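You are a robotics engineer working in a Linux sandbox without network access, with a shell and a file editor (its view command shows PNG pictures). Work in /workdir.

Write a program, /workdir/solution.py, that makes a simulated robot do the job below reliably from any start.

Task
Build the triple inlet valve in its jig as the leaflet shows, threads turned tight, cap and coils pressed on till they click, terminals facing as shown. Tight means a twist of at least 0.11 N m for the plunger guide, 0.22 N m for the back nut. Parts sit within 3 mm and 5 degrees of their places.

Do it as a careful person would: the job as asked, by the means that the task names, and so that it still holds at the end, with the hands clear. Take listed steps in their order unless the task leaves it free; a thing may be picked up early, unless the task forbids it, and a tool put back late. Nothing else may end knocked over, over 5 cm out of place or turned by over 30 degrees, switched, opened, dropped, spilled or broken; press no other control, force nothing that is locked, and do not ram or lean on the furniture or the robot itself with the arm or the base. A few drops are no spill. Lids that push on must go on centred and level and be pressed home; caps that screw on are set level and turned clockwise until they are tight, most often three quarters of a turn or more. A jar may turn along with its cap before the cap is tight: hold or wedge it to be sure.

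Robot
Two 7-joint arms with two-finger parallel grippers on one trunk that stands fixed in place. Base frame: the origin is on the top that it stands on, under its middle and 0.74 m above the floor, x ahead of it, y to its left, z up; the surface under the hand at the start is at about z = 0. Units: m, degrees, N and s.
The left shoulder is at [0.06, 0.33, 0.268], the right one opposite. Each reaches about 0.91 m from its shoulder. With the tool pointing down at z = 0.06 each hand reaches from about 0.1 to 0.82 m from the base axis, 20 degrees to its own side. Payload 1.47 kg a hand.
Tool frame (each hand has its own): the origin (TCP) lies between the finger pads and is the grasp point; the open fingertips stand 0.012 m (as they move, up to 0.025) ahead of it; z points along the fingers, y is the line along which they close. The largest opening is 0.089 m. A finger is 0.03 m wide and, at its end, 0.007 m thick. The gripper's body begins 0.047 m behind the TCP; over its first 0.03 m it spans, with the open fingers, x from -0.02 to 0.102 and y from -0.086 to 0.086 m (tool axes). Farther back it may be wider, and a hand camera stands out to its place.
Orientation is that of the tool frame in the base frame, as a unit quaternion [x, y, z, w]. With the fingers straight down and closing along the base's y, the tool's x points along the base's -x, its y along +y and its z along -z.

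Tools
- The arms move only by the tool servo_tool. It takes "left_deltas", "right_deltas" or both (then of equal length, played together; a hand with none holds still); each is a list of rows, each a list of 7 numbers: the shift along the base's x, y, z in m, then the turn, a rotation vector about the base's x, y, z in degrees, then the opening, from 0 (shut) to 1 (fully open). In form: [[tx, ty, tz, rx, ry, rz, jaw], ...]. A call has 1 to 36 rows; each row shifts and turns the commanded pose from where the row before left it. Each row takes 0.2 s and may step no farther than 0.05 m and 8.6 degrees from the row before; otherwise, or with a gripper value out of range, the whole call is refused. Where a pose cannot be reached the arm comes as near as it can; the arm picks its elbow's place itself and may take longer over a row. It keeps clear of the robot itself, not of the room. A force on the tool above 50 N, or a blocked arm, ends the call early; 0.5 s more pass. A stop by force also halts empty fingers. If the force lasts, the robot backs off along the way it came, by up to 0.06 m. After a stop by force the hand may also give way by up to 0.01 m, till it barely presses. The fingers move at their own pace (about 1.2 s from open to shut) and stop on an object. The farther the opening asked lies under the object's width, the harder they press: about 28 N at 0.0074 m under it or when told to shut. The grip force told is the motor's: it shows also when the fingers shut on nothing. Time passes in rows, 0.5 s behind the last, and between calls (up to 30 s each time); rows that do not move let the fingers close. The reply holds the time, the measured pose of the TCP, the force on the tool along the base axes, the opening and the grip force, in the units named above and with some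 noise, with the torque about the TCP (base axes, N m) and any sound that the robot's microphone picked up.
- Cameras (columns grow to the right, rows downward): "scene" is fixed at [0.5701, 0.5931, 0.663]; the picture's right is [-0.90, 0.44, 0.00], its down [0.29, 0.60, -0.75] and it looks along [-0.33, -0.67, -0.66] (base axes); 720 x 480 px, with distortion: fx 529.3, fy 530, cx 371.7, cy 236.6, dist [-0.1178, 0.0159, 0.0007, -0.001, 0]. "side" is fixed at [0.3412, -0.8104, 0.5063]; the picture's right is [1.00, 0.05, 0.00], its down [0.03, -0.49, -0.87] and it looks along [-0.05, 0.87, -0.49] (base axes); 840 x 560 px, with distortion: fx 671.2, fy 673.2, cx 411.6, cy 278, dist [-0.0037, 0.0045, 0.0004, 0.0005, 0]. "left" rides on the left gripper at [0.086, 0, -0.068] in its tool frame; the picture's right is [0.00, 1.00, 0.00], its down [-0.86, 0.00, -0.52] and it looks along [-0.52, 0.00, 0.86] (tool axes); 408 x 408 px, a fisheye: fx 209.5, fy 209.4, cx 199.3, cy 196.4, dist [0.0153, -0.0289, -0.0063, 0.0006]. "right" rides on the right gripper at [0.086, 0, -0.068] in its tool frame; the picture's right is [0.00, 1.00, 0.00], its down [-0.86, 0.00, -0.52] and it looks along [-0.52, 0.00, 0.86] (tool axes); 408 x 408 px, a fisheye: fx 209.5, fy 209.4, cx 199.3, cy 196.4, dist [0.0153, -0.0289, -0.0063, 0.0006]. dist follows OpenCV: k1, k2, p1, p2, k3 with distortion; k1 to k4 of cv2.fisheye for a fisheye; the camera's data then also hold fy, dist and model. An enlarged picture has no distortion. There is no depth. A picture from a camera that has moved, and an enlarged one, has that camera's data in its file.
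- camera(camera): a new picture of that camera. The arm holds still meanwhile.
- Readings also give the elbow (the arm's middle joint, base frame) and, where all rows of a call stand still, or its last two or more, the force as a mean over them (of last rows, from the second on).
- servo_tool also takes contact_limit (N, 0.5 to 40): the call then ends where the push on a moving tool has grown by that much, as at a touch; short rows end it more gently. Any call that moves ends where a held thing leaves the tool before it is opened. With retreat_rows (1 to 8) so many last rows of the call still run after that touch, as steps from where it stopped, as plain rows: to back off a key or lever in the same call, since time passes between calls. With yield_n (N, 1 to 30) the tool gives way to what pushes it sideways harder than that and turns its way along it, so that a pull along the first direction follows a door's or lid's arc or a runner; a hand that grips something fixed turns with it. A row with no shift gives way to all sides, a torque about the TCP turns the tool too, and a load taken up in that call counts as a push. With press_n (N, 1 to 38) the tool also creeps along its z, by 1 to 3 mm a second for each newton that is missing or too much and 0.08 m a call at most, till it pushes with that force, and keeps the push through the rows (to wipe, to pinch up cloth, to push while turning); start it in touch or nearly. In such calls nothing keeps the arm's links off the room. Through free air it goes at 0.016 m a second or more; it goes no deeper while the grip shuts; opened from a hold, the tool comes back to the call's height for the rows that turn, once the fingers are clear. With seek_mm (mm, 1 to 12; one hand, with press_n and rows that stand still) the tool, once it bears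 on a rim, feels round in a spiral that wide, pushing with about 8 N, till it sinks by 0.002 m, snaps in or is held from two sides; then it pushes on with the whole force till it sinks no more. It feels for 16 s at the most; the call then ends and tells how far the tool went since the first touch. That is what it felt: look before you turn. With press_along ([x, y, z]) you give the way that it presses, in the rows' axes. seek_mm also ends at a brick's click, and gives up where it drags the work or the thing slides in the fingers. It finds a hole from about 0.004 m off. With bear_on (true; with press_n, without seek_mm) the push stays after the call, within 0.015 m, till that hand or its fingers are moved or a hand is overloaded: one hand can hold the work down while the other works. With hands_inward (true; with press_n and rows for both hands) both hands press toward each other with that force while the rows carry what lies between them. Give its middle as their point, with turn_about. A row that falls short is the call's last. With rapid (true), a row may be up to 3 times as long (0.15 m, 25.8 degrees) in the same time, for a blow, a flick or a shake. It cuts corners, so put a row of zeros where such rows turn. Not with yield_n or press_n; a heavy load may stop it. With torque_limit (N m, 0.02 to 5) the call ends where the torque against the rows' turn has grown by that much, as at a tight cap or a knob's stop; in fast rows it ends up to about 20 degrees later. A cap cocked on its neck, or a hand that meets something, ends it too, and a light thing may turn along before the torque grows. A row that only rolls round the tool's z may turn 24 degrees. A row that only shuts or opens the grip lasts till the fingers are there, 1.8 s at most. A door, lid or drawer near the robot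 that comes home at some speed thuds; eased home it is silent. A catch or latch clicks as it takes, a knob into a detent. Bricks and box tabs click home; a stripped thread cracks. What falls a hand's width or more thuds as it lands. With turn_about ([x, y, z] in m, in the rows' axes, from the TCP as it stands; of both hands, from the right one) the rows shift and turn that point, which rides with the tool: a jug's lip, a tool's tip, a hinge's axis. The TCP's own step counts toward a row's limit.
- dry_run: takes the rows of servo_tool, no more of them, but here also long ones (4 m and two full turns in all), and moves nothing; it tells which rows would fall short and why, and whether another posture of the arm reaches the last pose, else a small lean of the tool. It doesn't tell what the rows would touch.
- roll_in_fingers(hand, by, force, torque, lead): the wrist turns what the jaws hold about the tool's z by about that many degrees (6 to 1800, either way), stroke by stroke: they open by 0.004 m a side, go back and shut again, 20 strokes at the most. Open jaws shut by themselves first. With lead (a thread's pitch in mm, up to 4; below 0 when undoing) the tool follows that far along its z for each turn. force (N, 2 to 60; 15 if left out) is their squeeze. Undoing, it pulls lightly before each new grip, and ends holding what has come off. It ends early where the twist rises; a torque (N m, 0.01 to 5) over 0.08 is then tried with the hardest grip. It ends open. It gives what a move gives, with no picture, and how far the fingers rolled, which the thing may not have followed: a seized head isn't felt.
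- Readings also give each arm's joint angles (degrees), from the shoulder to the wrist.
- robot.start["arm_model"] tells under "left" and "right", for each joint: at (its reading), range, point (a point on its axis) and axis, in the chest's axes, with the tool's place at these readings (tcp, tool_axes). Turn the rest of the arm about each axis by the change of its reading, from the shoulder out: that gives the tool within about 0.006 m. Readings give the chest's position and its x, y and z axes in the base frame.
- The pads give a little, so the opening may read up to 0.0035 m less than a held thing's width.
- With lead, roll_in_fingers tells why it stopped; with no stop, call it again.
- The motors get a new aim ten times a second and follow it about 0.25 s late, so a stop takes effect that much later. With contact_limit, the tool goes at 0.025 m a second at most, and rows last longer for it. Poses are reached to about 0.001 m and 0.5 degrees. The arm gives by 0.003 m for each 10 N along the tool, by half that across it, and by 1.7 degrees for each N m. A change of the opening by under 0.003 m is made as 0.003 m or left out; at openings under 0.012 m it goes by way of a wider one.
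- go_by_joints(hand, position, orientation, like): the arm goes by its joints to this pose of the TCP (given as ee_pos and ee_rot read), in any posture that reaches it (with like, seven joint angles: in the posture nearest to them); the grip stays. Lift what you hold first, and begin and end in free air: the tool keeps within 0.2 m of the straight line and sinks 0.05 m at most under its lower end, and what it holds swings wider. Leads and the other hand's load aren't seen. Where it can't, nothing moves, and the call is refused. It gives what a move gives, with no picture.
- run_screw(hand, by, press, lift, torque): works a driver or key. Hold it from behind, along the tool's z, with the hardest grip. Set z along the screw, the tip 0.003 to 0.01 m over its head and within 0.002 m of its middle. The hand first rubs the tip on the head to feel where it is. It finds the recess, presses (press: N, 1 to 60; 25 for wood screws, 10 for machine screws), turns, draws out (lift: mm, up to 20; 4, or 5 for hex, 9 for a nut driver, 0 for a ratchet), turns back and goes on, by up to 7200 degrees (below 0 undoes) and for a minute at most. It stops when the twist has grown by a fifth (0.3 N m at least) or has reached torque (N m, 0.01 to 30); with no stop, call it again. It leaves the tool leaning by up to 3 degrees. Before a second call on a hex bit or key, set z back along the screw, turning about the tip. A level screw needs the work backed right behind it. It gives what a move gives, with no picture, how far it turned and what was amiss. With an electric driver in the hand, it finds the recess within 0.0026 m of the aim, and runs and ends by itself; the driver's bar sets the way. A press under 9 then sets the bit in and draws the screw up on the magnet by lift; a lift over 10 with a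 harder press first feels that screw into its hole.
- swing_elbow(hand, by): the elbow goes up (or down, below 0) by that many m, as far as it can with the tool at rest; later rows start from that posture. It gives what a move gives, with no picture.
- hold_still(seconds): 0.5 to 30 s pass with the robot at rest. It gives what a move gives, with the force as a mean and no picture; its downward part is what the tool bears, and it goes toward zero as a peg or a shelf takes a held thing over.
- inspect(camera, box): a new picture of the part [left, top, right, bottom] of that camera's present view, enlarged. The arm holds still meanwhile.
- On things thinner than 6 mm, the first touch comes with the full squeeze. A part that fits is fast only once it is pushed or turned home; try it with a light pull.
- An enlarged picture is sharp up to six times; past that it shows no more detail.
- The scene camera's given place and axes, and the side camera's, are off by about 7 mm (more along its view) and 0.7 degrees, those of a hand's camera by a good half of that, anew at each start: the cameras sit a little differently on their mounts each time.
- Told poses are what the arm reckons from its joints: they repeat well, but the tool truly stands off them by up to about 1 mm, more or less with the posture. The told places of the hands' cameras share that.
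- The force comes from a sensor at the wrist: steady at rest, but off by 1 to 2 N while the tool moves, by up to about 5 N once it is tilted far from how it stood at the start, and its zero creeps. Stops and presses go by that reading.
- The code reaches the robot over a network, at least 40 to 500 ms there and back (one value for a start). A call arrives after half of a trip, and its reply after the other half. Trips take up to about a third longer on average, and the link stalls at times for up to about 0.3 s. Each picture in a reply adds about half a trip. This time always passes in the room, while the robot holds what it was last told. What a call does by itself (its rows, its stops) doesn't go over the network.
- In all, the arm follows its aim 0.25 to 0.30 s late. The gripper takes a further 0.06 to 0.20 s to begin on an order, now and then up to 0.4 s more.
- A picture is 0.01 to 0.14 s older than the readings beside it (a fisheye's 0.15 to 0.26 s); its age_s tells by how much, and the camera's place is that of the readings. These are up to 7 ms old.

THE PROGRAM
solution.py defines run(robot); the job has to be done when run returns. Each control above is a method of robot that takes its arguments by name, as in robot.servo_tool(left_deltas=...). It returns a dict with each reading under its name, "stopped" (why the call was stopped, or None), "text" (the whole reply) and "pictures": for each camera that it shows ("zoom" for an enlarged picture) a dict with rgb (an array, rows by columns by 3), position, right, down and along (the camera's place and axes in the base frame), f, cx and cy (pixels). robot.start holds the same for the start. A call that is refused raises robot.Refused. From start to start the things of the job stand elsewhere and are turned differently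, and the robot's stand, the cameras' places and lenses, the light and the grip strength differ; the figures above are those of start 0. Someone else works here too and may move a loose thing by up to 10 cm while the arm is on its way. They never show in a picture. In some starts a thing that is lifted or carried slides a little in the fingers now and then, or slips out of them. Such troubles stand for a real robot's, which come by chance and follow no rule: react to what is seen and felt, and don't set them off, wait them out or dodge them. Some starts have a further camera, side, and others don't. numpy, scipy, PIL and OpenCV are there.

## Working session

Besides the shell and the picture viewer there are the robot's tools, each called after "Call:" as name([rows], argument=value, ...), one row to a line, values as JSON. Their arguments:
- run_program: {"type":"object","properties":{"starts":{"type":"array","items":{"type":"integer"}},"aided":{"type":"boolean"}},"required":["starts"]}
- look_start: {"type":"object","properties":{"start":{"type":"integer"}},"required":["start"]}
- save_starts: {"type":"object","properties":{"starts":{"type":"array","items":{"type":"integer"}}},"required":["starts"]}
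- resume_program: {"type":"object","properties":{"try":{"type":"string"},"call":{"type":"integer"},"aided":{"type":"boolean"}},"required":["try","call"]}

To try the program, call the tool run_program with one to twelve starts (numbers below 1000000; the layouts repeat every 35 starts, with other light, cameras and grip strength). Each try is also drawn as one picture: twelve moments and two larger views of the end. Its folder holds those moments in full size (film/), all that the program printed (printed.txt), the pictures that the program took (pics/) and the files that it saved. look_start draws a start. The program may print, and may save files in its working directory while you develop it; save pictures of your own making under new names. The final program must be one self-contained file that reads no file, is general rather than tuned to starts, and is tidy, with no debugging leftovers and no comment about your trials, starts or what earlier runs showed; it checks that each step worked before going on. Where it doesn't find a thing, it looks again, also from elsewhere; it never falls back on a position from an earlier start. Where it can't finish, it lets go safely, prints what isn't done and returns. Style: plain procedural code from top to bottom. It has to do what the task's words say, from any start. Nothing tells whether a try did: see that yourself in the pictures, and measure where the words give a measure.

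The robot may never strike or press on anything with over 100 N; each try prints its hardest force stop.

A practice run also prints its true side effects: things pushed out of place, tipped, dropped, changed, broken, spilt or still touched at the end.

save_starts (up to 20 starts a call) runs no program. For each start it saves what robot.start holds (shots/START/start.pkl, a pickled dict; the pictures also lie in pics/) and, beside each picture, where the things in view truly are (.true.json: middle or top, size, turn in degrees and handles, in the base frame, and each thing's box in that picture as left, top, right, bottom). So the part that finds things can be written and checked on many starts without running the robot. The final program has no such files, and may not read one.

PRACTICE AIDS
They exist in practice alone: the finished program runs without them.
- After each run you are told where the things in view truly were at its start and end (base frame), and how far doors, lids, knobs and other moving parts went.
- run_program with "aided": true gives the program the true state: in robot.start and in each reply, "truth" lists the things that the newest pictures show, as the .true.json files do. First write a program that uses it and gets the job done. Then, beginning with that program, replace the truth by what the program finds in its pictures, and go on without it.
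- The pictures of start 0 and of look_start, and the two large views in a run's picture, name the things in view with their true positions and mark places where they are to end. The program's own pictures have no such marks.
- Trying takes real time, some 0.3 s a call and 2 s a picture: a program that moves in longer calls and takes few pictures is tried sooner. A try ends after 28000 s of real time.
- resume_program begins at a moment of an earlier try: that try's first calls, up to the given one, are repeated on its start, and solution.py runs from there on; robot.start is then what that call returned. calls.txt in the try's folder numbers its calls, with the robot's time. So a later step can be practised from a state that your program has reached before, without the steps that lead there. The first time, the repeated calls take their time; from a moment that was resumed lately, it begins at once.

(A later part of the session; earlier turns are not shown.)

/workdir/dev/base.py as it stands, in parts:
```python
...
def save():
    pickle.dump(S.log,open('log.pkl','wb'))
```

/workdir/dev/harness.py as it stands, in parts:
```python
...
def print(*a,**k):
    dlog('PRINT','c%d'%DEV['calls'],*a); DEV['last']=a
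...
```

Call:
run_program(starts=[1008,1009,1010,1011,1012,1013,1014,1015])

```text
start 1008: the program ran to its end; ended at 2099 s after 1190 calls; force stops 0; side effects: none; picture: runs/044_start1008/film.png
truly, at the start (base frame, m): triple valve body middle [0.138, -0.153, 0.031], turned -3.0 degrees; valve diaphragm middle [0.347, 0.043, 0.007], turned 126.0 degrees; valve plunger middle [0.22, -0.003, 0.015], turned -24.0 degrees; valve diaphragm middle [0.269, -0.316, 0.007], turned -21.0 degrees; valve plunger middle [0.323, 0.131, 0.015], turned -72.0 degrees; valve diaphragm middle [0.148, -0.36, 0.007], turned -47.0 degrees; valve plunger middle [0.273, -0.226, 0.015], turned 168.0 degrees; valve bracket middle [0.4, -0.505, 0.005], turned -24.0 degrees; flow limiter middle [0.153, -0.538, 0.006], turned -172.0 degrees; basket filter middle [0.305, -0.487, 0.012], turned 150.0 degrees; plunger guide middle [0.157, -0.026, 0.015], turned 131.0 degrees; valve coil middle [0.315, -0.399, 0.013], turned -145.0 degrees; plunger guide middle [0.214, 0.073, 0.015], turned -61.0 degrees; valve coil middle [0.179, -0.296, 0.013], turned 108.0 degrees; plunger guide middle [0.379, 0.125, 0.015], turned -23.0 degrees; valve coil middle [0.425, -0.608, 0.013], turned 53.0 degrees
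truly, at the end (base frame, m): triple valve body middle [0.382, -0.25, 0.039], turned -90.0 degrees; valve diaphragm middle [0.355, -0.2, 0.051], turned 91.0 degrees; valve plunger middle [0.355, -0.249, 0.065], turned -73.0 degrees; valve diaphragm middle [0.354, -0.299, 0.051], turned -3.0 degrees; valve plunger middle [0.355, -0.2, 0.065], turned -105.0 degrees; valve diaphragm middle [0.355, -0.249, 0.051], turned 75.0 degrees; valve plunger middle [0.354, -0.299, 0.065], turned 139.0 degrees; valve bracket middle [0.409, -0.25, 0.05], turned 90.0 degrees; flow limiter middle [0.41, -0.25, 0.05], turned -112.0 degrees; basket filter middle [0.41, -0.249, 0.067], turned -168.0 degrees; plunger guide middle [0.355, -0.3, 0.066], turned -93.0 degrees; valve coil middle [0.348, -0.3, 0.073], turned -90.0 degrees; plunger guide middle [0.355, -0.25, 0.066], turned -64.0 degrees; valve coil middle [0.348, -0.25, 0.073], turned -89.0 degrees; plunger guide middle [0.355, -0.2, 0.066], turned -133.0 degrees; valve coil middle [0.348, -0.2, 0.073], turned -90.0 degrees
Setback with the guide: the right hand did not arrive: stopped in row 15 (right hand): the arm was blocked (hand on something outside); the commanded pose is now the measured one.
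The valve is built.

start 1009: the program ran to its end; ended at 2076 s after 1300 calls; force stops 0; side effects: none; picture: runs/044_start1009/film.png
truly, at the start (base frame, m): triple valve body middle [0.222, 0.069, 0.031], turned 86.0 degrees; valve diaphragm middle [0.255, 0.387, 0.007], turned 30.0 degrees; valve plunger middle [0.324, 0.16, 0.015], turned -119.0 degrees; valve diaphragm middle [0.432, 0.124, 0.007], turned 142.0 degrees; valve plunger middle [0.188, -0.033, 0.015], turned 40.0 degrees; valve diaphragm middle [0.163, 0.303, 0.007], turned 151.0 degrees; valve plunger middle [0.467, -0.059, 0.015], turned 18.0 degrees; valve bracket middle [0.278, -0.139, 0.005], turned -17.0 degrees; flow limiter middle [0.262, -0.238, 0.006], turned 116.0 degrees; basket filter middle [0.46, 0.053, 0.012], turned 152.0 degrees; plunger guide middle [0.421, 0.189, 0.015], turned -122.0 degrees; valve coil middle [0.328, -0.212, 0.013], turned -39.0 degrees; plunger guide middle [0.134, 0.229, 0.015], turned 69.0 degrees; valve coil middle [0.381, -0.348, 0.013], turned 75.0 degrees; plunger guide middle [0.075, 0.111, 0.015], turned -149.0 degrees; valve coil middle [0.228, -0.352, 0.013], turned -40.0 degrees
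truly, at the end (base frame, m): triple valve body middle [0.383, 0.0, 0.039], turned -90.0 degrees; valve diaphragm middle [0.355, 0.05, 0.051], turned 60.0 degrees; valve plunger middle [0.355, 0.0, 0.065], turned -135.0 degrees; valve diaphragm middle [0.356, -0.05, 0.051], turned 128.0 degrees; valve plunger middle [0.355, 0.05, 0.065], turned 72.0 degrees; valve diaphragm middle [0.356, 0.0, 0.051], turned 161.0 degrees; valve plunger middle [0.356, -0.05, 0.065], turned -13.0 degrees; valve bracket middle [0.41, 0.0, 0.05], turned 89.0 degrees; flow limiter middle [0.41, 0.0, 0.05], turned 91.0 degrees; basket filter middle [0.41, 0.0, 0.067], turned 54.0 degrees; plunger guide middle [0.355, -0.05, 0.066], turned 76.0 degrees; valve coil middle [0.349, -0.05, 0.073], turned -91.0 degrees; plunger guide middle [0.355, 0.05, 0.066], turned -33.0 degrees; valve coil middle [0.349, 0.0, 0.073], turned -90.0 degrees; plunger guide middle [0.355, 0.0, 0.066], turned 51.0 degrees; valve coil middle [0.349, 0.05, 0.073], turned -89.0 degrees
The valve is built.

start 1010: the program ran to its end; ended at 4216 s after 2526 calls; force stops 0; side effects: none; picture: runs/044_start1010/film.png
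truly, at the start (base frame, m): triple valve body middle [0.272, 0.031, 0.031], turned -83.0 degrees; valve diaphragm middle [0.137, 0.206, 0.007], turned 18.0 degrees; valve plunger middle [0.308, 0.201, 0.004], turned -170.0 degrees; valve diaphragm middle [0.208, 0.335, 0.007], turned 46.0 degrees; valve plunger middle [0.21, 0.221, 0.015], turned -78.0 degrees; valve diaphragm middle [0.261, 0.211, 0.007], turned 28.0 degrees; valve plunger middle [0.231, 0.285, 0.015], turned 9.0 degrees; valve bracket middle [0.31, -0.192, 0.005], turned -115.0 degrees; flow limiter middle [0.128, -0.104, 0.006], turned 19.0 degrees; basket filter middle [0.315, -0.275, 0.012], turned -94.0 degrees; plunger guide middle [0.192, 0.407, 0.015], turned -16.0 degrees; valve coil middle [0.221, -0.335, 0.013], turned -80.0 degrees; plunger guide middle [0.134, 0.073, 0.015], turned 28.0 degrees; valve coil middle [0.087, -0.171, 0.013], turned -152.0 degrees; plunger guide middle [0.444, 0.289, 0.015], turned 60.0 degrees; valve coil middle [0.419, -0.145, 0.013], turned 169.0 degrees
truly, at the end (base frame, m): triple valve body middle [0.383, 0.049, 0.039], turned -90.0 degrees; valve diaphragm middle [0.355, 0.049, 0.051], turned 66.0 degrees; valve plunger middle [0.308, 0.201, 0.004], turned -170.0 degrees; valve diaphragm middle [0.355, 0.1, 0.051], turned -139.0 degrees; valve plunger middle [0.354, -0.001, 0.065], turned -107.0 degrees; valve diaphragm middle [0.355, -0.001, 0.051], turned 35.0 degrees; valve plunger middle [0.356, 0.049, 0.065], turned -22.0 degrees; valve bracket middle [0.41, 0.05, 0.05], turned -90.0 degrees; flow limiter middle [0.41, 0.05, 0.05], turned 77.0 degrees; basket filter middle [0.41, 0.05, 0.067], turned -58.0 degrees; plunger guide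 middle [0.192, 0.407, 0.015], turned -16.0 degrees; valve coil middle [0.221, -0.335, 0.013], turned -80.0 degrees; plunger guide middle [0.134, 0.073, 0.015], turned 28.0 degrees; valve coil middle [0.087, -0.171, 0.013], turned -152.0 degrees; plunger guide middle [0.444, 0.289, 0.015], turned 60.0 degrees; valve coil middle [0.419, -0.145, 0.013], turned 169.0 degrees
Setback with the bracket: the fingers did not close on the bracket.
Setback with the diaphragm: the hand did not get down to the diaphragm.
Setback with the diaphragm: the hand did not get down to the diaphragm.
Setback with the plunger: no loose plunger is to be found.
Setback with the plunger: no loose plunger is to be found.
Setback with the plunger: no loose plunger is to be found.
Setback with the plunger: no loose plunger is to be found.
Setback with the plunger: no loose plunger is to be found.
Setback with the plunger: no loose plunger is to be found.
Setback with the plunger: no loose plunger is to be found.
Setback with the plunger: no loose plunger is to be found.
Not done: plunger, guide, guide, guide, coil, coil, coil.

start 1011: the program ran to its end; ended at 2375 s after 1363 calls; force stops 0; side effects: none; picture: runs/044_start1011/film.png
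truly, at the start (base frame, m): triple valve body middle [0.243, -0.115, 0.031], turned -109.0 degrees; valve diaphragm middle [0.466, 0.086, 0.007], turned 126.0 degrees; valve plunger middle [0.147, 0.19, 0.015], turned -21.0 degrees; valve diaphragm middle [0.4, 0.276, 0.007], turned 144.0 degrees; valve plunger middle [0.235, 0.229, 0.015], turned -71.0 degrees; valve diaphragm middle [0.212, 0.284, 0.007], turned 98.0 degrees; valve plunger middle [0.347, 0.105, 0.015], turned -82.0 degrees; valve bracket middle [0.276, -0.404, 0.005], turned -60.0 degrees; flow limiter middle [0.152, -0.017, 0.006], turned 45.0 degrees; basket filter middle [0.301, -0.261, 0.012], turned -125.0 degrees; plunger guide middle [0.144, 0.082, 0.015], turned -72.0 degrees; valve coil middle [0.242, 0.066, 0.013], turned 136.0 degrees; plunger guide middle [0.081, 0.093, 0.015], turned -83.0 degrees; valve coil middle [0.158, -0.257, 0.013], turned -49.0 degrees; plunger guide middle [0.353, 0.168, 0.015], turned 78.0 degrees; valve coil middle [0.382, -0.347, 0.013], turned -124.0 degrees
truly, at the end (base frame, m): triple valve body middle [0.382, -0.05, 0.039], turned -90.0 degrees; valve diaphragm middle [0.355, -0.1, 0.051], turned 142.0 degrees; valve plunger middle [0.355, 0.0, 0.065], turned 40.0 degrees; valve diaphragm middle [0.355, -0.05, 0.051], turned 113.0 degrees; valve plunger middle [0.355, -0.05, 0.065], turned -99.0 degrees; valve diaphragm middle [0.355, 0.0, 0.051], turned 61.0 degrees; valve plunger middle [0.355, -0.1, 0.065], turned -95.0 degrees; valve bracket middle [0.409, -0.049, 0.05], turned 89.0 degrees; flow limiter middle [0.41, -0.05, 0.05], turned 11.0 degrees; basket filter middle [0.41, -0.049, 0.067], turned -109.0 degrees; plunger guide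 middle [0.355, -0.05, 0.066], turned 116.0 degrees; valve coil middle [0.348, -0.099, 0.073], turned -91.0 degrees; plunger guide middle [0.355, 0.0, 0.066], turned -22.0 degrees; valve coil middle [0.348, -0.049, 0.073], turned -90.0 degrees; plunger guide middle [0.355, -0.1, 0.066], turned 80.0 degrees; valve coil middle [0.349, 0.001, 0.073], turned -90.0 degrees
Setback with the guide: the guide is not where it was seen.
Setback with the guide: the fingers did not close on the guide.
The valve is built.

start 1012: the program ran to its end; ended at 1764 s after 1217 calls; force stops 0; side effects: none; picture: runs/044_start1012/film.png
truly, at the start (base frame, m): triple valve body middle [0.116, 0.131, 0.031], turned -92.0 degrees; valve diaphragm middle [0.212, 0.025, 0.007], turned 103.0 degrees; valve plunger middle [0.425, 0.196, 0.015], turned -52.0 degrees; valve diaphragm middle [0.392, 0.22, 0.007], turned 99.0 degrees; valve plunger middle [0.407, 0.272, 0.015], turned 3.0 degrees; valve diaphragm middle [0.135, 0.249, 0.007], turned -178.0 degrees; valve plunger middle [0.263, 0.006, 0.015], turned -83.0 degrees; valve bracket middle [0.396, -0.254, 0.005], turned -121.0 degrees; flow limiter middle [0.247, -0.382, 0.006], turned 11.0 degrees; basket filter middle [0.332, -0.313, 0.012], turned -163.0 degrees; plunger guide middle [0.424, 0.146, 0.015], turned -41.0 degrees; valve coil middle [0.262, -0.237, 0.013], turned -128.0 degrees; plunger guide middle [0.561, 0.164, 0.015], turned 77.0 degrees; valve coil middle [0.075, -0.153, 0.013], turned 143.0 degrees; plunger guide middle [0.352, -0.161, 0.015], turned -61.0 degrees; valve coil middle [0.155, -0.121, 0.013], turned 33.0 degrees
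truly, at the end (base frame, m): triple valve body middle [0.382, -0.001, 0.039], turned -90.0 degrees; valve diaphragm middle [0.355, -0.05, 0.051], turned 94.0 degrees; valve plunger middle [0.355, 0.0, 0.065], turned -38.0 degrees; valve diaphragm middle [0.355, 0.0, 0.051], turned 67.0 degrees; valve plunger middle [0.355, 0.05, 0.065], turned -50.0 degrees; valve diaphragm middle [0.355, 0.05, 0.051], turned -149.0 degrees; valve plunger middle [0.355, -0.05, 0.065], turned -97.0 degrees; valve bracket middle [0.41, 0.0, 0.05], turned -89.0 degrees; flow limiter middle [0.41, -0.001, 0.05], turned 90.0 degrees; basket filter middle [0.41, 0.0, 0.067], turned -132.0 degrees; plunger guide middle [0.355, -0.001, 0.066], turned 82.0 degrees; valve coil middle [0.348, -0.001, 0.073], turned -89.0 degrees; plunger guide middle [0.355, 0.049, 0.066], turned 101.0 degrees; valve coil middle [0.348, 0.049, 0.073], turned -90.0 degrees; plunger guide middle [0.355, -0.051, 0.066], turned -86.0 degrees; valve coil middle [0.349, -0.051, 0.073], turned -89.0 degrees
The valve is built.

start 1013: the program ran to its end; ended at 1847 s after 1172 calls; force stops 0; side effects: none; picture: runs/044_start1013/film.png
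truly, at the start (base frame, m): triple valve body middle [0.001, 0.511, 0.031], turned 74.0 degrees; valve diaphragm middle [0.172, 0.292, 0.007], turned 50.0 degrees; valve plunger middle [0.399, 0.451, 0.015], turned 79.0 degrees; valve diaphragm middle [0.145, 0.194, 0.007], turned 5.0 degrees; valve plunger middle [0.115, 0.508, 0.015], turned -176.0 degrees; valve diaphragm middle [0.317, 0.176, 0.007], turned 144.0 degrees; valve plunger middle [0.373, 0.661, 0.015], turned 124.0 degrees; valve bracket middle [0.326, -0.094, 0.005], turned -97.0 degrees; flow limiter middle [0.253, 0.04, 0.006], turned -175.0 degrees; basket filter middle [0.06, 0.246, 0.012], turned -15.0 degrees; plunger guide middle [0.331, 0.516, 0.015], turned -112.0 degrees; valve coil middle [0.141, -0.086, 0.013], turned 86.0 degrees; plunger guide middle [0.112, 0.642, 0.015], turned 174.0 degrees; valve coil middle [0.223, 0.297, 0.013], turned -157.0 degrees; plunger guide middle [0.388, 0.61, 0.015], turned -70.0 degrees; valve coil middle [0.366, 0.004, 0.013], turned 116.0 degrees
truly, at the end (base frame, m): triple valve body middle [0.332, 0.3, 0.039], turned -90.0 degrees; valve diaphragm middle [0.305, 0.3, 0.051], turned 64.0 degrees; valve plunger middle [0.304, 0.25, 0.065], turned 51.0 degrees; valve diaphragm middle [0.305, 0.35, 0.051], turned 36.0 degrees; valve plunger middle [0.305, 0.3, 0.065], turned 107.0 degrees; valve diaphragm middle [0.305, 0.25, 0.051], turned 153.0 degrees; valve bracket middle [0.361, 0.3, 0.05], turned -91.0 degrees; flow limiter middle [0.361, 0.3, 0.05], turned -92.0 degrees; basket filter middle [0.36, 0.3, 0.067], turned 105.0 degrees; plunger guide middle [0.305, 0.251, 0.066], turned -150.0 degrees; valve coil middle [0.299, 0.35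, 0.073], turned -89.0 degrees; plunger guide middle [0.305, 0.351, 0.066], turned -114.0 degrees; valve coil middle [0.298, 0.251, 0.073], turned -90.0 degrees; plunger guide middle [0.305, 0.301, 0.066], turned 126.0 degrees; valve coil middle [0.299, 0.301, 0.073], turned -91.0 degrees; back nut middle [0.36, 0.3, 0.058], turned 21.0 degrees
Setback with the nut: the nut did not come up.
The valve is built.

start 1014: the program ran to its end; ended at 1860 s after 1068 calls; force stops 0; side effects: none; picture: runs/044_start1014/film.png
truly, at the start (base frame, m): triple valve body middle [0.289, -0.159, 0.031], turned -3.0 degrees; valve diaphragm middle [0.202, 0.295, 0.007], turned -80.0 degrees; valve plunger middle [0.16, 0.096, 0.015], turned 145.0 degrees; valve diaphragm middle [0.295, 0.119, 0.007], turned 64.0 degrees; valve plunger middle [0.3, 0.178, 0.015], turned 168.0 degrees; valve diaphragm middle [0.275, 0.014, 0.007], turned 82.0 degrees; valve plunger middle [0.358, 0.191, 0.015], turned 62.0 degrees; valve bracket middle [0.071, -0.137, 0.005], turned -19.0 degrees; flow limiter middle [0.252, -0.352, 0.006], turned -32.0 degrees; basket filter middle [0.452, -0.108, 0.012], turned -157.0 degrees; plunger guide middle [0.288, 0.391, 0.015], turned -53.0 degrees; valve coil middle [0.439, -0.321, 0.013], turned 144.0 degrees; plunger guide middle [0.444, 0.372, 0.015], turned 12.0 degrees; valve coil middle [0.241, 0.067, 0.013], turned 8.0 degrees; plunger guide middle [0.291, -0.057, 0.015], turned 166.0 degrees; valve coil middle [0.416, -0.229, 0.013], turned 17.0 degrees
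truly, at the end (base frame, m): triple valve body middle [0.383, 0.05, 0.039], turned -90.0 degrees; valve diaphragm middle [0.356, 0.1, 0.051], turned -104.0 degrees; valve plunger middle [0.355, 0.1, 0.065], turned 131.0 degrees; valve diaphragm middle [0.355, 0.05, 0.051], turned 75.0 degrees; valve plunger middle [0.356, 0.0, 0.065], turned 150.0 degrees; valve diaphragm middle [0.355, 0.0, 0.051], turned 114.0 degrees; valve plunger middle [0.355, 0.05, 0.065], turned 40.0 degrees; valve bracket middle [0.411, 0.049, 0.05], turned -90.0 degrees; flow limiter middle [0.41, 0.05, 0.05], turned -32.0 degrees; basket filter middle [0.41, 0.05, 0.067], turned 180.0 degrees; plunger guide middle [0.355, 0.1, 0.066], turned 76.0 degrees; valve coil middle [0.349, 0.1, 0.073], turned -90.0 degrees; plunger guide middle [0.355, 0.05, 0.066], turned -51.0 degrees; valve coil middle [0.348, 0.0, 0.073], turned -91.0 degrees; plunger guide middle [0.355, 0.0, 0.066], turned -42.0 degrees; valve coil middle [0.349, 0.05, 0.073], turned -91.0 degrees
The valve is built.

start 1015: the program ran to its end; ended at 2171 s after 1176 calls; force stops 0; side effects: none; picture: runs/044_start1015/film.png
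truly, at the start (base frame, m): triple valve body middle [0.227, 0.007, 0.031], turned 85.0 degrees; valve diaphragm middle [0.184, 0.13, 0.007], turned 35.0 degrees; valve plunger middle [0.166, 0.18, 0.015], turned 13.0 degrees; valve diaphragm middle [0.337, 0.123, 0.007], turned 153.0 degrees; valve plunger middle [0.395, 0.151, 0.015], turned 31.0 degrees; valve diaphragm middle [0.437, 0.106, 0.007], turned 100.0 degrees; valve plunger middle [0.33, -0.216, 0.015], turned -111.0 degrees; valve bracket middle [0.329, -0.311, 0.005], turned 62.0 degrees; flow limiter middle [0.436, -0.276, 0.006], turned -42.0 degrees; basket filter middle [0.297, -0.185, 0.012], turned -65.0 degrees; plunger guide middle [0.273, 0.284, 0.015], turned -157.0 degrees; valve coil middle [0.424, -0.207, 0.013], turned 31.0 degrees; plunger guide middle [0.107, 0.234, 0.015], turned -2.0 degrees; valve coil middle [0.117, 0.053, 0.013], turned -148.0 degrees; plunger guide middle [0.397, 0.26, 0.015], turned 114.0 degrees; valve coil middle [0.092, -0.048, 0.013], turned 93.0 degrees
truly, at the end (base frame, m): triple valve body middle [0.382, -0.05, 0.039], turned -91.0 degrees; valve diaphragm middle [0.356, 0.001, 0.051], turned 7.0 degrees; valve plunger middle [0.356, 0.001, 0.065], turned -5.0 degrees; valve diaphragm middle [0.354, -0.099, 0.051], turned 132.0 degrees; valve plunger middle [0.355, -0.05, 0.065], turned -1.0 degrees; valve diaphragm middle [0.355, -0.049, 0.051], turned 85.0 degrees; valve plunger middle [0.354, -0.099, 0.065], turned -94.0 degrees; valve bracket middle [0.411, -0.05, 0.05], turned 89.0 degrees; flow limiter middle [0.41, -0.05, 0.05], turned 23.0 degrees; basket filter middle [0.41, -0.05, 0.067], turned -64.0 degrees; plunger guide middle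 [0.355, -0.05, 0.066], turned -101.0 degrees; valve coil middle [0.348, -0.1, 0.073], turned -91.0 degrees; plunger guide middle [0.356, 0.0, 0.066], turned -87.0 degrees; valve coil middle [0.349, -0.05, 0.073], turned -91.0 degrees; plunger guide middle [0.354, -0.1, 0.066], turned 86.0 degrees; valve coil middle [0.349, 0.0, 0.073], turned -91.0 degrees
Setback with the coil: the left hand did not arrive: stopped in row 5 (left hand): the held thing left the tool; the commanded pose is now the measured one.
Setback with the coil: the left hand did not arrive: stopped in row 7 (left hand): the held thing left the tool; the commanded pose is now the measured one.
The valve is built.
```

```bash
cd /workdir; cmp solution.py /tmp/solution_044.py && echo same; wc -l solution.py; ls runs | tail -12
```

```text
same
1906 solution.py
042_start1005
042_start1006
042_start1007
043_start3
044_start1008
044_start1009
044_start1010
044_start1011
044_start1012
044_start1013
044_start1014
044_start1015
```

Call:
run_program(starts=[1016,1017])

```text
start 1016: the program ran to its end; ended at 2118 s after 1286 calls; force stops 0; side effects: none; picture: runs/045_start1016/film.png
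truly, at the start (base frame, m): triple valve body middle [0.23, 0.09, 0.031], turned -175.0 degrees; valve diaphragm middle [0.287, 0.282, 0.007], turned -178.0 degrees; valve plunger middle [0.271, 0.478, 0.015], turned 103.0 degrees; valve diaphragm middle [0.371, 0.395, 0.007], turned -163.0 degrees; valve plunger middle [0.329, 0.276, 0.015], turned -145.0 degrees; valve diaphragm middle [0.156, 0.458, 0.007], turned 13.0 degrees; valve plunger middle [0.39, 0.463, 0.015], turned -170.0 degrees; valve bracket middle [0.289, 0.005, 0.005], turned -3.0 degrees; flow limiter middle [0.171, -0.028, 0.006], turned 145.0 degrees; basket filter middle [0.187, 0.255, 0.012], turned -101.0 degrees; plunger guide middle [0.195, 0.206, 0.015], turned 161.0 degrees; valve coil middle [0.253, -0.226, 0.013], turned 122.0 degrees; plunger guide middle [0.101, 0.197, 0.015], turned -43.0 degrees; valve coil middle [0.099, -0.008, 0.013], turned 9.0 degrees; plunger guide middle [0.157, 0.397, 0.015], turned 103.0 degrees; valve coil middle [0.382, -0.019, 0.013], turned 114.0 degrees
truly, at the end (base frame, m): triple valve body middle [0.382, 0.149, 0.039], turned -90.0 degrees; valve diaphragm middle [0.355, 0.1, 0.051], turned 153.0 degrees; valve plunger middle [0.355, 0.199, 0.065], turned 43.0 degrees; valve diaphragm middle [0.355, 0.149, 0.051], turned 142.0 degrees; valve plunger middle [0.355, 0.099, 0.065], turned -159.0 degrees; valve diaphragm middle [0.355, 0.199, 0.051], turned 15.0 degrees; valve plunger middle [0.355, 0.149, 0.065], turned 116.0 degrees; valve bracket middle [0.41, 0.15, 0.049], turned -90.0 degrees; flow limiter middle [0.41, 0.15, 0.05], turned 176.0 degrees; basket filter middle [0.41, 0.149, 0.067], turned -104.0 degrees; plunger guide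 middle [0.355, 0.099, 0.066], turned 72.0 degrees; valve coil middle [0.348, 0.199, 0.073], turned -90.0 degrees; plunger guide middle [0.355, 0.149, 0.066], turned 126.0 degrees; valve coil middle [0.348, 0.149, 0.073], turned -90.0 degrees; plunger guide middle [0.355, 0.199, 0.066], turned 92.0 degrees; valve coil middle [0.348, 0.099, 0.073], turned -88.0 degrees
Setback with the filter: the filter is not where it was seen.
Setback with the guide: the right wrist hangs too low.
The valve is built.

start 1017: the program ran to its end; ended at 2850 s after 1637 calls; force stops 0; side effects: none; picture: runs/045_start1017/film.png
truly, at the start (base frame, m): triple valve body middle [0.242, -0.094, 0.031], turned 67.0 degrees; valve diaphragm middle [0.327, 0.115, 0.007], turned -44.0 degrees; valve plunger middle [0.146, 0.238, 0.015], turned 4.0 degrees; valve diaphragm middle [0.272, 0.037, 0.007], turned 24.0 degrees; valve plunger middle [0.206, 0.005, 0.015], turned -63.0 degrees; valve diaphragm middle [0.131, 0.115, 0.007], turned -42.0 degrees; valve plunger middle [0.34, 0.234, 0.015], turned 72.0 degrees; valve bracket middle [0.308, -0.258, 0.005], turned -145.0 degrees; flow limiter middle [0.431, -0.39, 0.006], turned -71.0 degrees; basket filter middle [0.169, -0.336, 0.012], turned 124.0 degrees; plunger guide middle [0.168, 0.177, 0.015], turned 129.0 degrees; valve coil middle [0.347, -0.348, 0.013], turned -13.0 degrees; plunger guide middle [0.266, 0.33, 0.015], turned -173.0 degrees; valve coil middle [0.187, -0.276, 0.013], turned -51.0 degrees; plunger guide middle [0.422, 0.171, 0.015], turned 148.0 degrees; valve coil middle [0.135, -0.202, 0.013], turned 137.0 degrees
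truly, at the end (base frame, m): triple valve body middle [0.382, -0.05, 0.039], turned -90.0 degrees; valve diaphragm middle [0.354, -0.05, 0.051], turned -73.0 degrees; valve plunger middle [0.355, 0.001, 0.065], turned 6.0 degrees; valve diaphragm middle [0.355, -0.1, 0.051], turned -4.0 degrees; valve plunger middle [0.354, -0.1, 0.065], turned 24.0 degrees; valve diaphragm middle [0.355, 0.001, 0.051], turned -72.0 degrees; valve plunger middle [0.354, -0.05, 0.065], turned 45.0 degrees; valve bracket middle [0.41, -0.049, 0.05], turned -90.0 degrees; flow limiter middle [0.41, -0.049, 0.05], turned 11.0 degrees; basket filter middle [0.409, -0.05, 0.067], turned 138.0 degrees; plunger guide middle [0.355, -0.1, 0.066], turned -139.0 degrees; valve coil middle [0.348, 0.001, 0.073], turned -91.0 degrees; plunger guide middle [0.355, -0.05, 0.066], turned 98.0 degrees; valve coil middle [0.348, -0.05, 0.073], turned -90.0 degrees; plunger guide middle [0.355, 0.0, 0.066], turned -119.0 degrees; valve coil middle [0.348, -0.099, 0.073], turned -91.0 degrees
Setback with the guide: the hand did not get down to the guide.
Setback with the guide: the plunger is not in its place.
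Setback with the guide: the hand did not get down to the guide.
Setback with the guide: the guide is not where it was seen.
The valve is built.
```

```bash
cd /workdir; ls runs/045_start1016 runs/045_start1016/film; ls runs/045_start1016/pics | tail -8; python3 - <<'E'
from PIL import Image, ImageDraw
import glob,os
runs=sorted(glob.glob('runs/044_start*'))+sorted(glob.glob('runs/045_start*'))
for r in runs:
    z=sorted(glob.glob(r+'/pics/*zoom*.png'), key=lambda p:int(os.path.basename(p).split('_')[0]))
    print(r,len(z),[os.path.basename(p) for p in z[-3:]], Image.open(r+'/film.png').size)
E
```

```text
runs/045_start1016:
calls.txt
film
film.png
pics
printed.txt
solution.py

runs/045_start1016/film:
00_0s.png
01_64s.png
02_112s.png
03_190s.png
04_336s.png
05_535s.png
06_742s.png
07_1014s.png
08_1246s.png
09_1546s.png
10_1807s.png
11_2118s.png
991_zoom.json
991_zoom.png
992_zoom.json
992_zoom.png
996_zoom.json
996_zoom.png
997_zoom.json
997_zoom.png
runs/044_start1008 280 ['1239_zoom.png', '1251_zoom.png', '1252_zoom.png'] (1280, 1000)
runs/044_start1009 276 ['1348_zoom.png', '1359_zoom.png', '1360_zoom.png'] (1280, 1000)
runs/044_start1010 1116 ['2594_zoom.png', '2595_zoom.png', '2596_zoom.png'] (1280, 1000)
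runs/044_start1011 320 ['1410_zoom.png', '1421_zoom.png', '1422_zoom.png'] (1280, 1000)
runs/044_start1012 265 ['1257_zoom.png', '1272_zoom.png', '1273_zoom.png'] (1280, 1000)
runs/044_start1013 265 ['1215_zoom.png', '1226_zoom.png', '1227_zoom.png'] (1280, 1000)
runs/044_start1014 259 ['1112_zoom.png', '1123_zoom.png', '1124_zoom.png'] (1280, 1000)
runs/044_start1015 283 ['1223_zoom.png', '1236_zoom.png', '1237_zoom.png'] (1280, 1000)
runs/045_start1016 298 ['1330_zoom.png', '1342_zoom.png', '1343_zoom.png'] (1280, 1000)
runs/045_start1017 441 ['1688_zoom.png', '1701_zoom.png', '1702_zoom.png'] (1280, 1000)
```

View /workdir/runs/045_start1017/film.png

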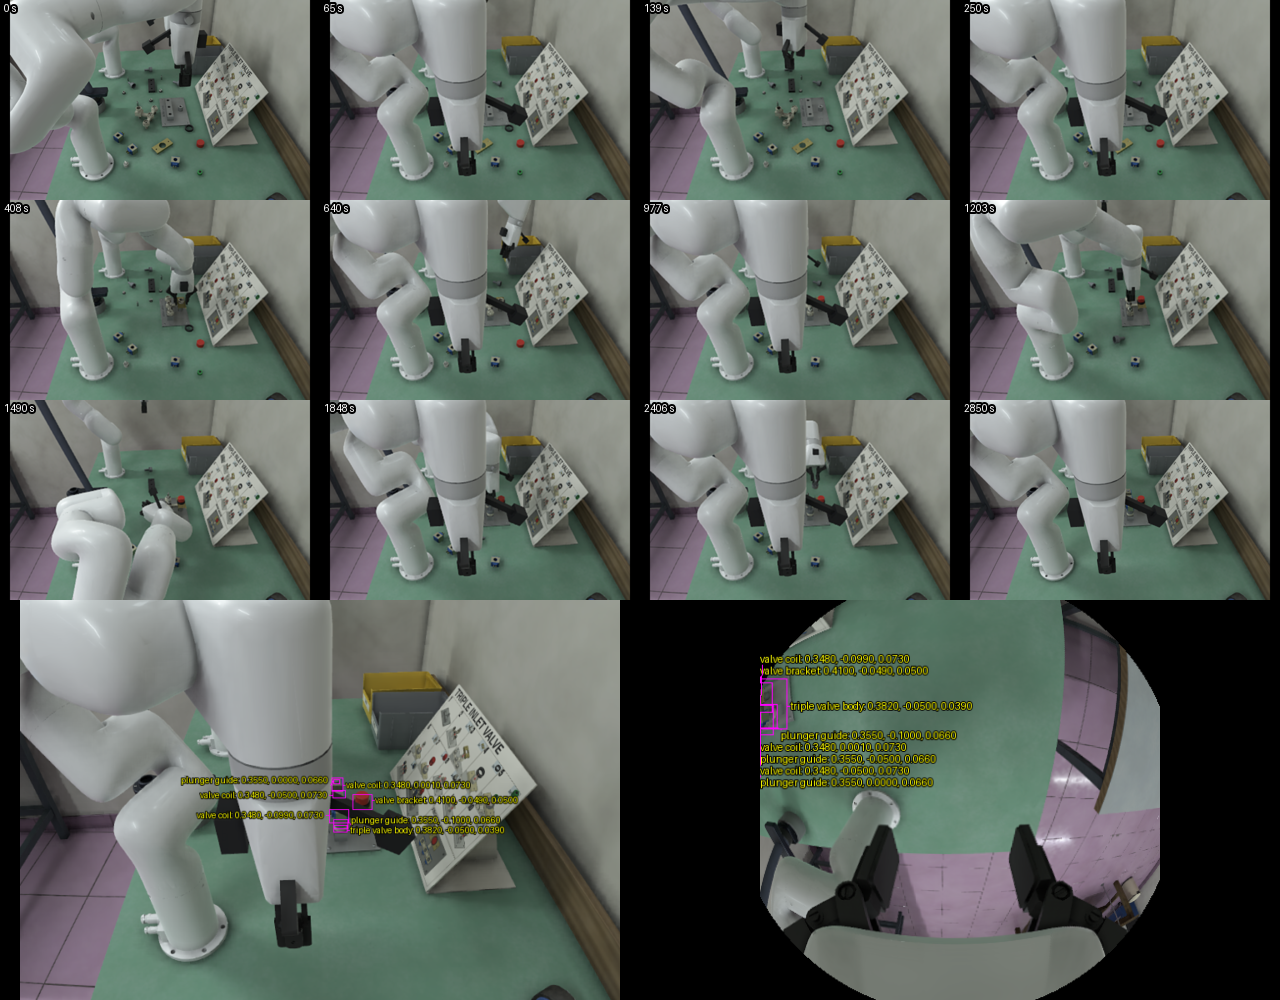

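```bash
cd /workdir; python3 - <<'E'
from PIL import Image, ImageDraw
import glob,os
runs=[r for r in sorted(glob.glob('runs/044_start*'))+sorted(glob.glob('runs/045_start*')) if not r.endswith('1010')]
W=330
M=Image.new('RGB',(W*6,W*3))
for i,r in enumerate(runs):
    z=sorted(glob.glob(r+'/pics/*zoom*.png'), key=lambda p:int(os.path.basename(p).split('_')[0]))
    for k,p in enumerate(z[-2:]):
        im=Image.open(p).convert('RGB'); im.thumbnail((W,W))
        ImageDraw.Draw(im).text((4,4),r[-4:],fill=(255,255,0))
        M.paste(im,(((i%3)*2+k)*W,(i//3)*W))
M.save('/tmp/final_m.png')
E
for r in runs/044_start* runs/045_start*; do echo "== $r"; tail -8 $r/printed.txt | cut -c1-200; done; cmp solution.py runs/045_start1017/solution.py && cmp solution.py runs/044_start1008/solution.py && echo same; grep -nE "open\(|pickle|truth|imwrite|\.save\(" solution.py | head
```

```text
== runs/044_start1008
Setback with the guide: the right hand did not arrive: stopped in row 15 (right hand): the arm was blocked (hand on something outside); the commanded pose is now the measured one.
The valve is built.
== runs/044_start1009
The valve is built.
== runs/044_start1010
Setback with the plunger: no loose plunger is to be found.
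Setback with the plunger: no loose plunger is to be found.
Setback with the plunger: no loose plunger is to be found.
Setback with the plunger: no loose plunger is to be found.
Setback with the plunger: no loose plunger is to be found.
Setback with the plunger: no loose plunger is to be found.
Setback with the plunger: no loose plunger is to be found.
Not done: plunger, guide, guide, guide, coil, coil, coil.
== runs/044_start1011
Setback with the guide: the guide is not where it was seen.
Setback with the guide: the fingers did not close on the guide.
The valve is built.
== runs/044_start1012
The valve is built.
== runs/044_start1013
Setback with the nut: the nut did not come up.
The valve is built.
== runs/044_start1014
The valve is built.
== runs/044_start1015
Setback with the coil: the left hand did not arrive: stopped in row 5 (left hand): the held thing left the tool; the commanded pose is now the measured one.
Setback with the coil: the left hand did not arrive: stopped in row 7 (left hand): the held thing left the tool; the commanded pose is now the measured one.
The valve is built.
== runs/045_start1016
Setback with the filter: the filter is not where it was seen.
Setback with the guide: the right wrist hangs too low.
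The valve is built.
== runs/045_start1017
Setback with the guide: the hand did not get down to the guide.
Setback with the guide: the plunger is not in its place.
Setback with the guide: the hand did not get down to the guide.
Setback with the guide: the guide is not where it was seen.
The valve is built.
same
```

View /tmp/final_m.png

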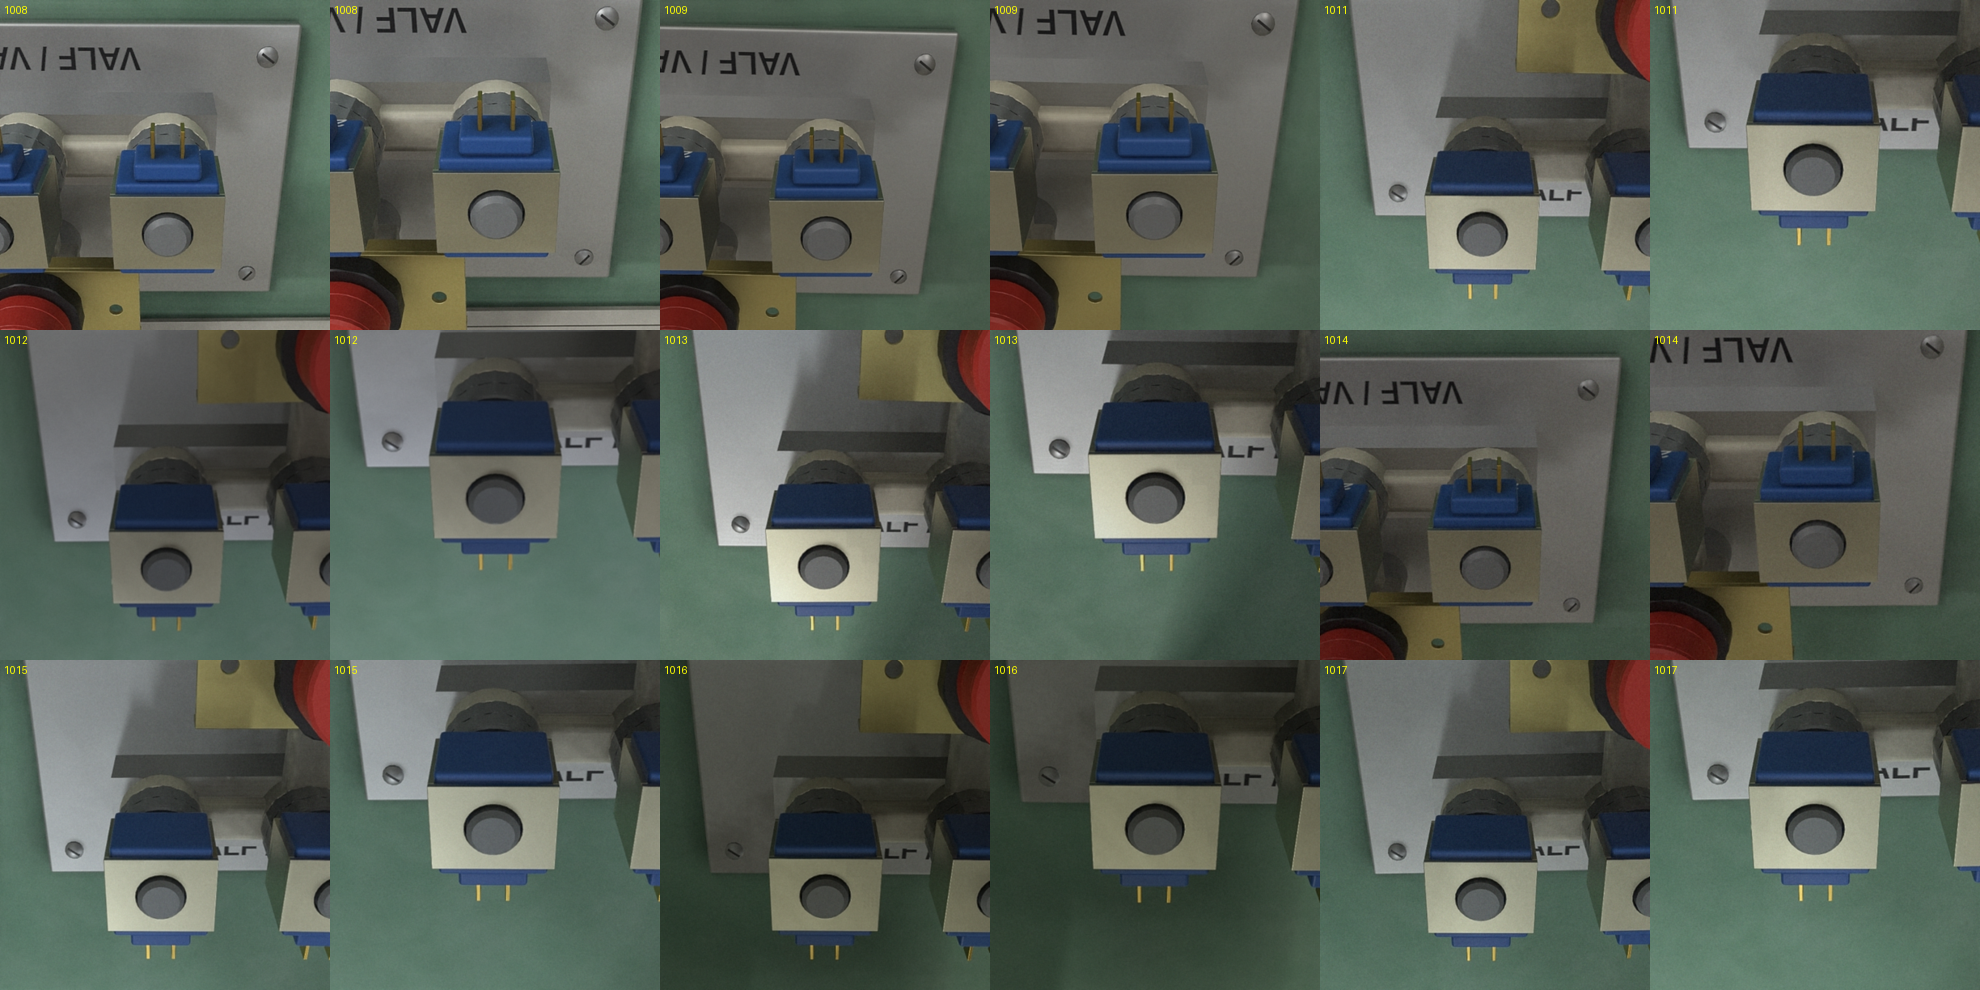

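```bash
cd /workdir; python3 - <<'E'
from PIL import Image, ImageDraw
import glob,os
r='runs/044_start1013'
z=sorted(glob.glob(r+'/pics/*zoom*.png'), key=lambda p:int(os.path.basename(p).split('_')[0]))
n=len(z); sel=z[int(n*0.55):int(n*0.88)]
sel=sel[:88]
W=180
M=Image.new('RGB',(W*11,W*8))
for i,p in enumerate(sel):
    im=Image.open(p).convert('RGB'); im.thumbnail((W,W))
    ImageDraw.Draw(im).text((3,3),os.path.basename(p).split('_')[0],fill=(255,255,0))
    M.paste(im,((i%11)*W,(i//11)*W))
M.save('/tmp/m1013.png')
E
```

```text
(no output)
```

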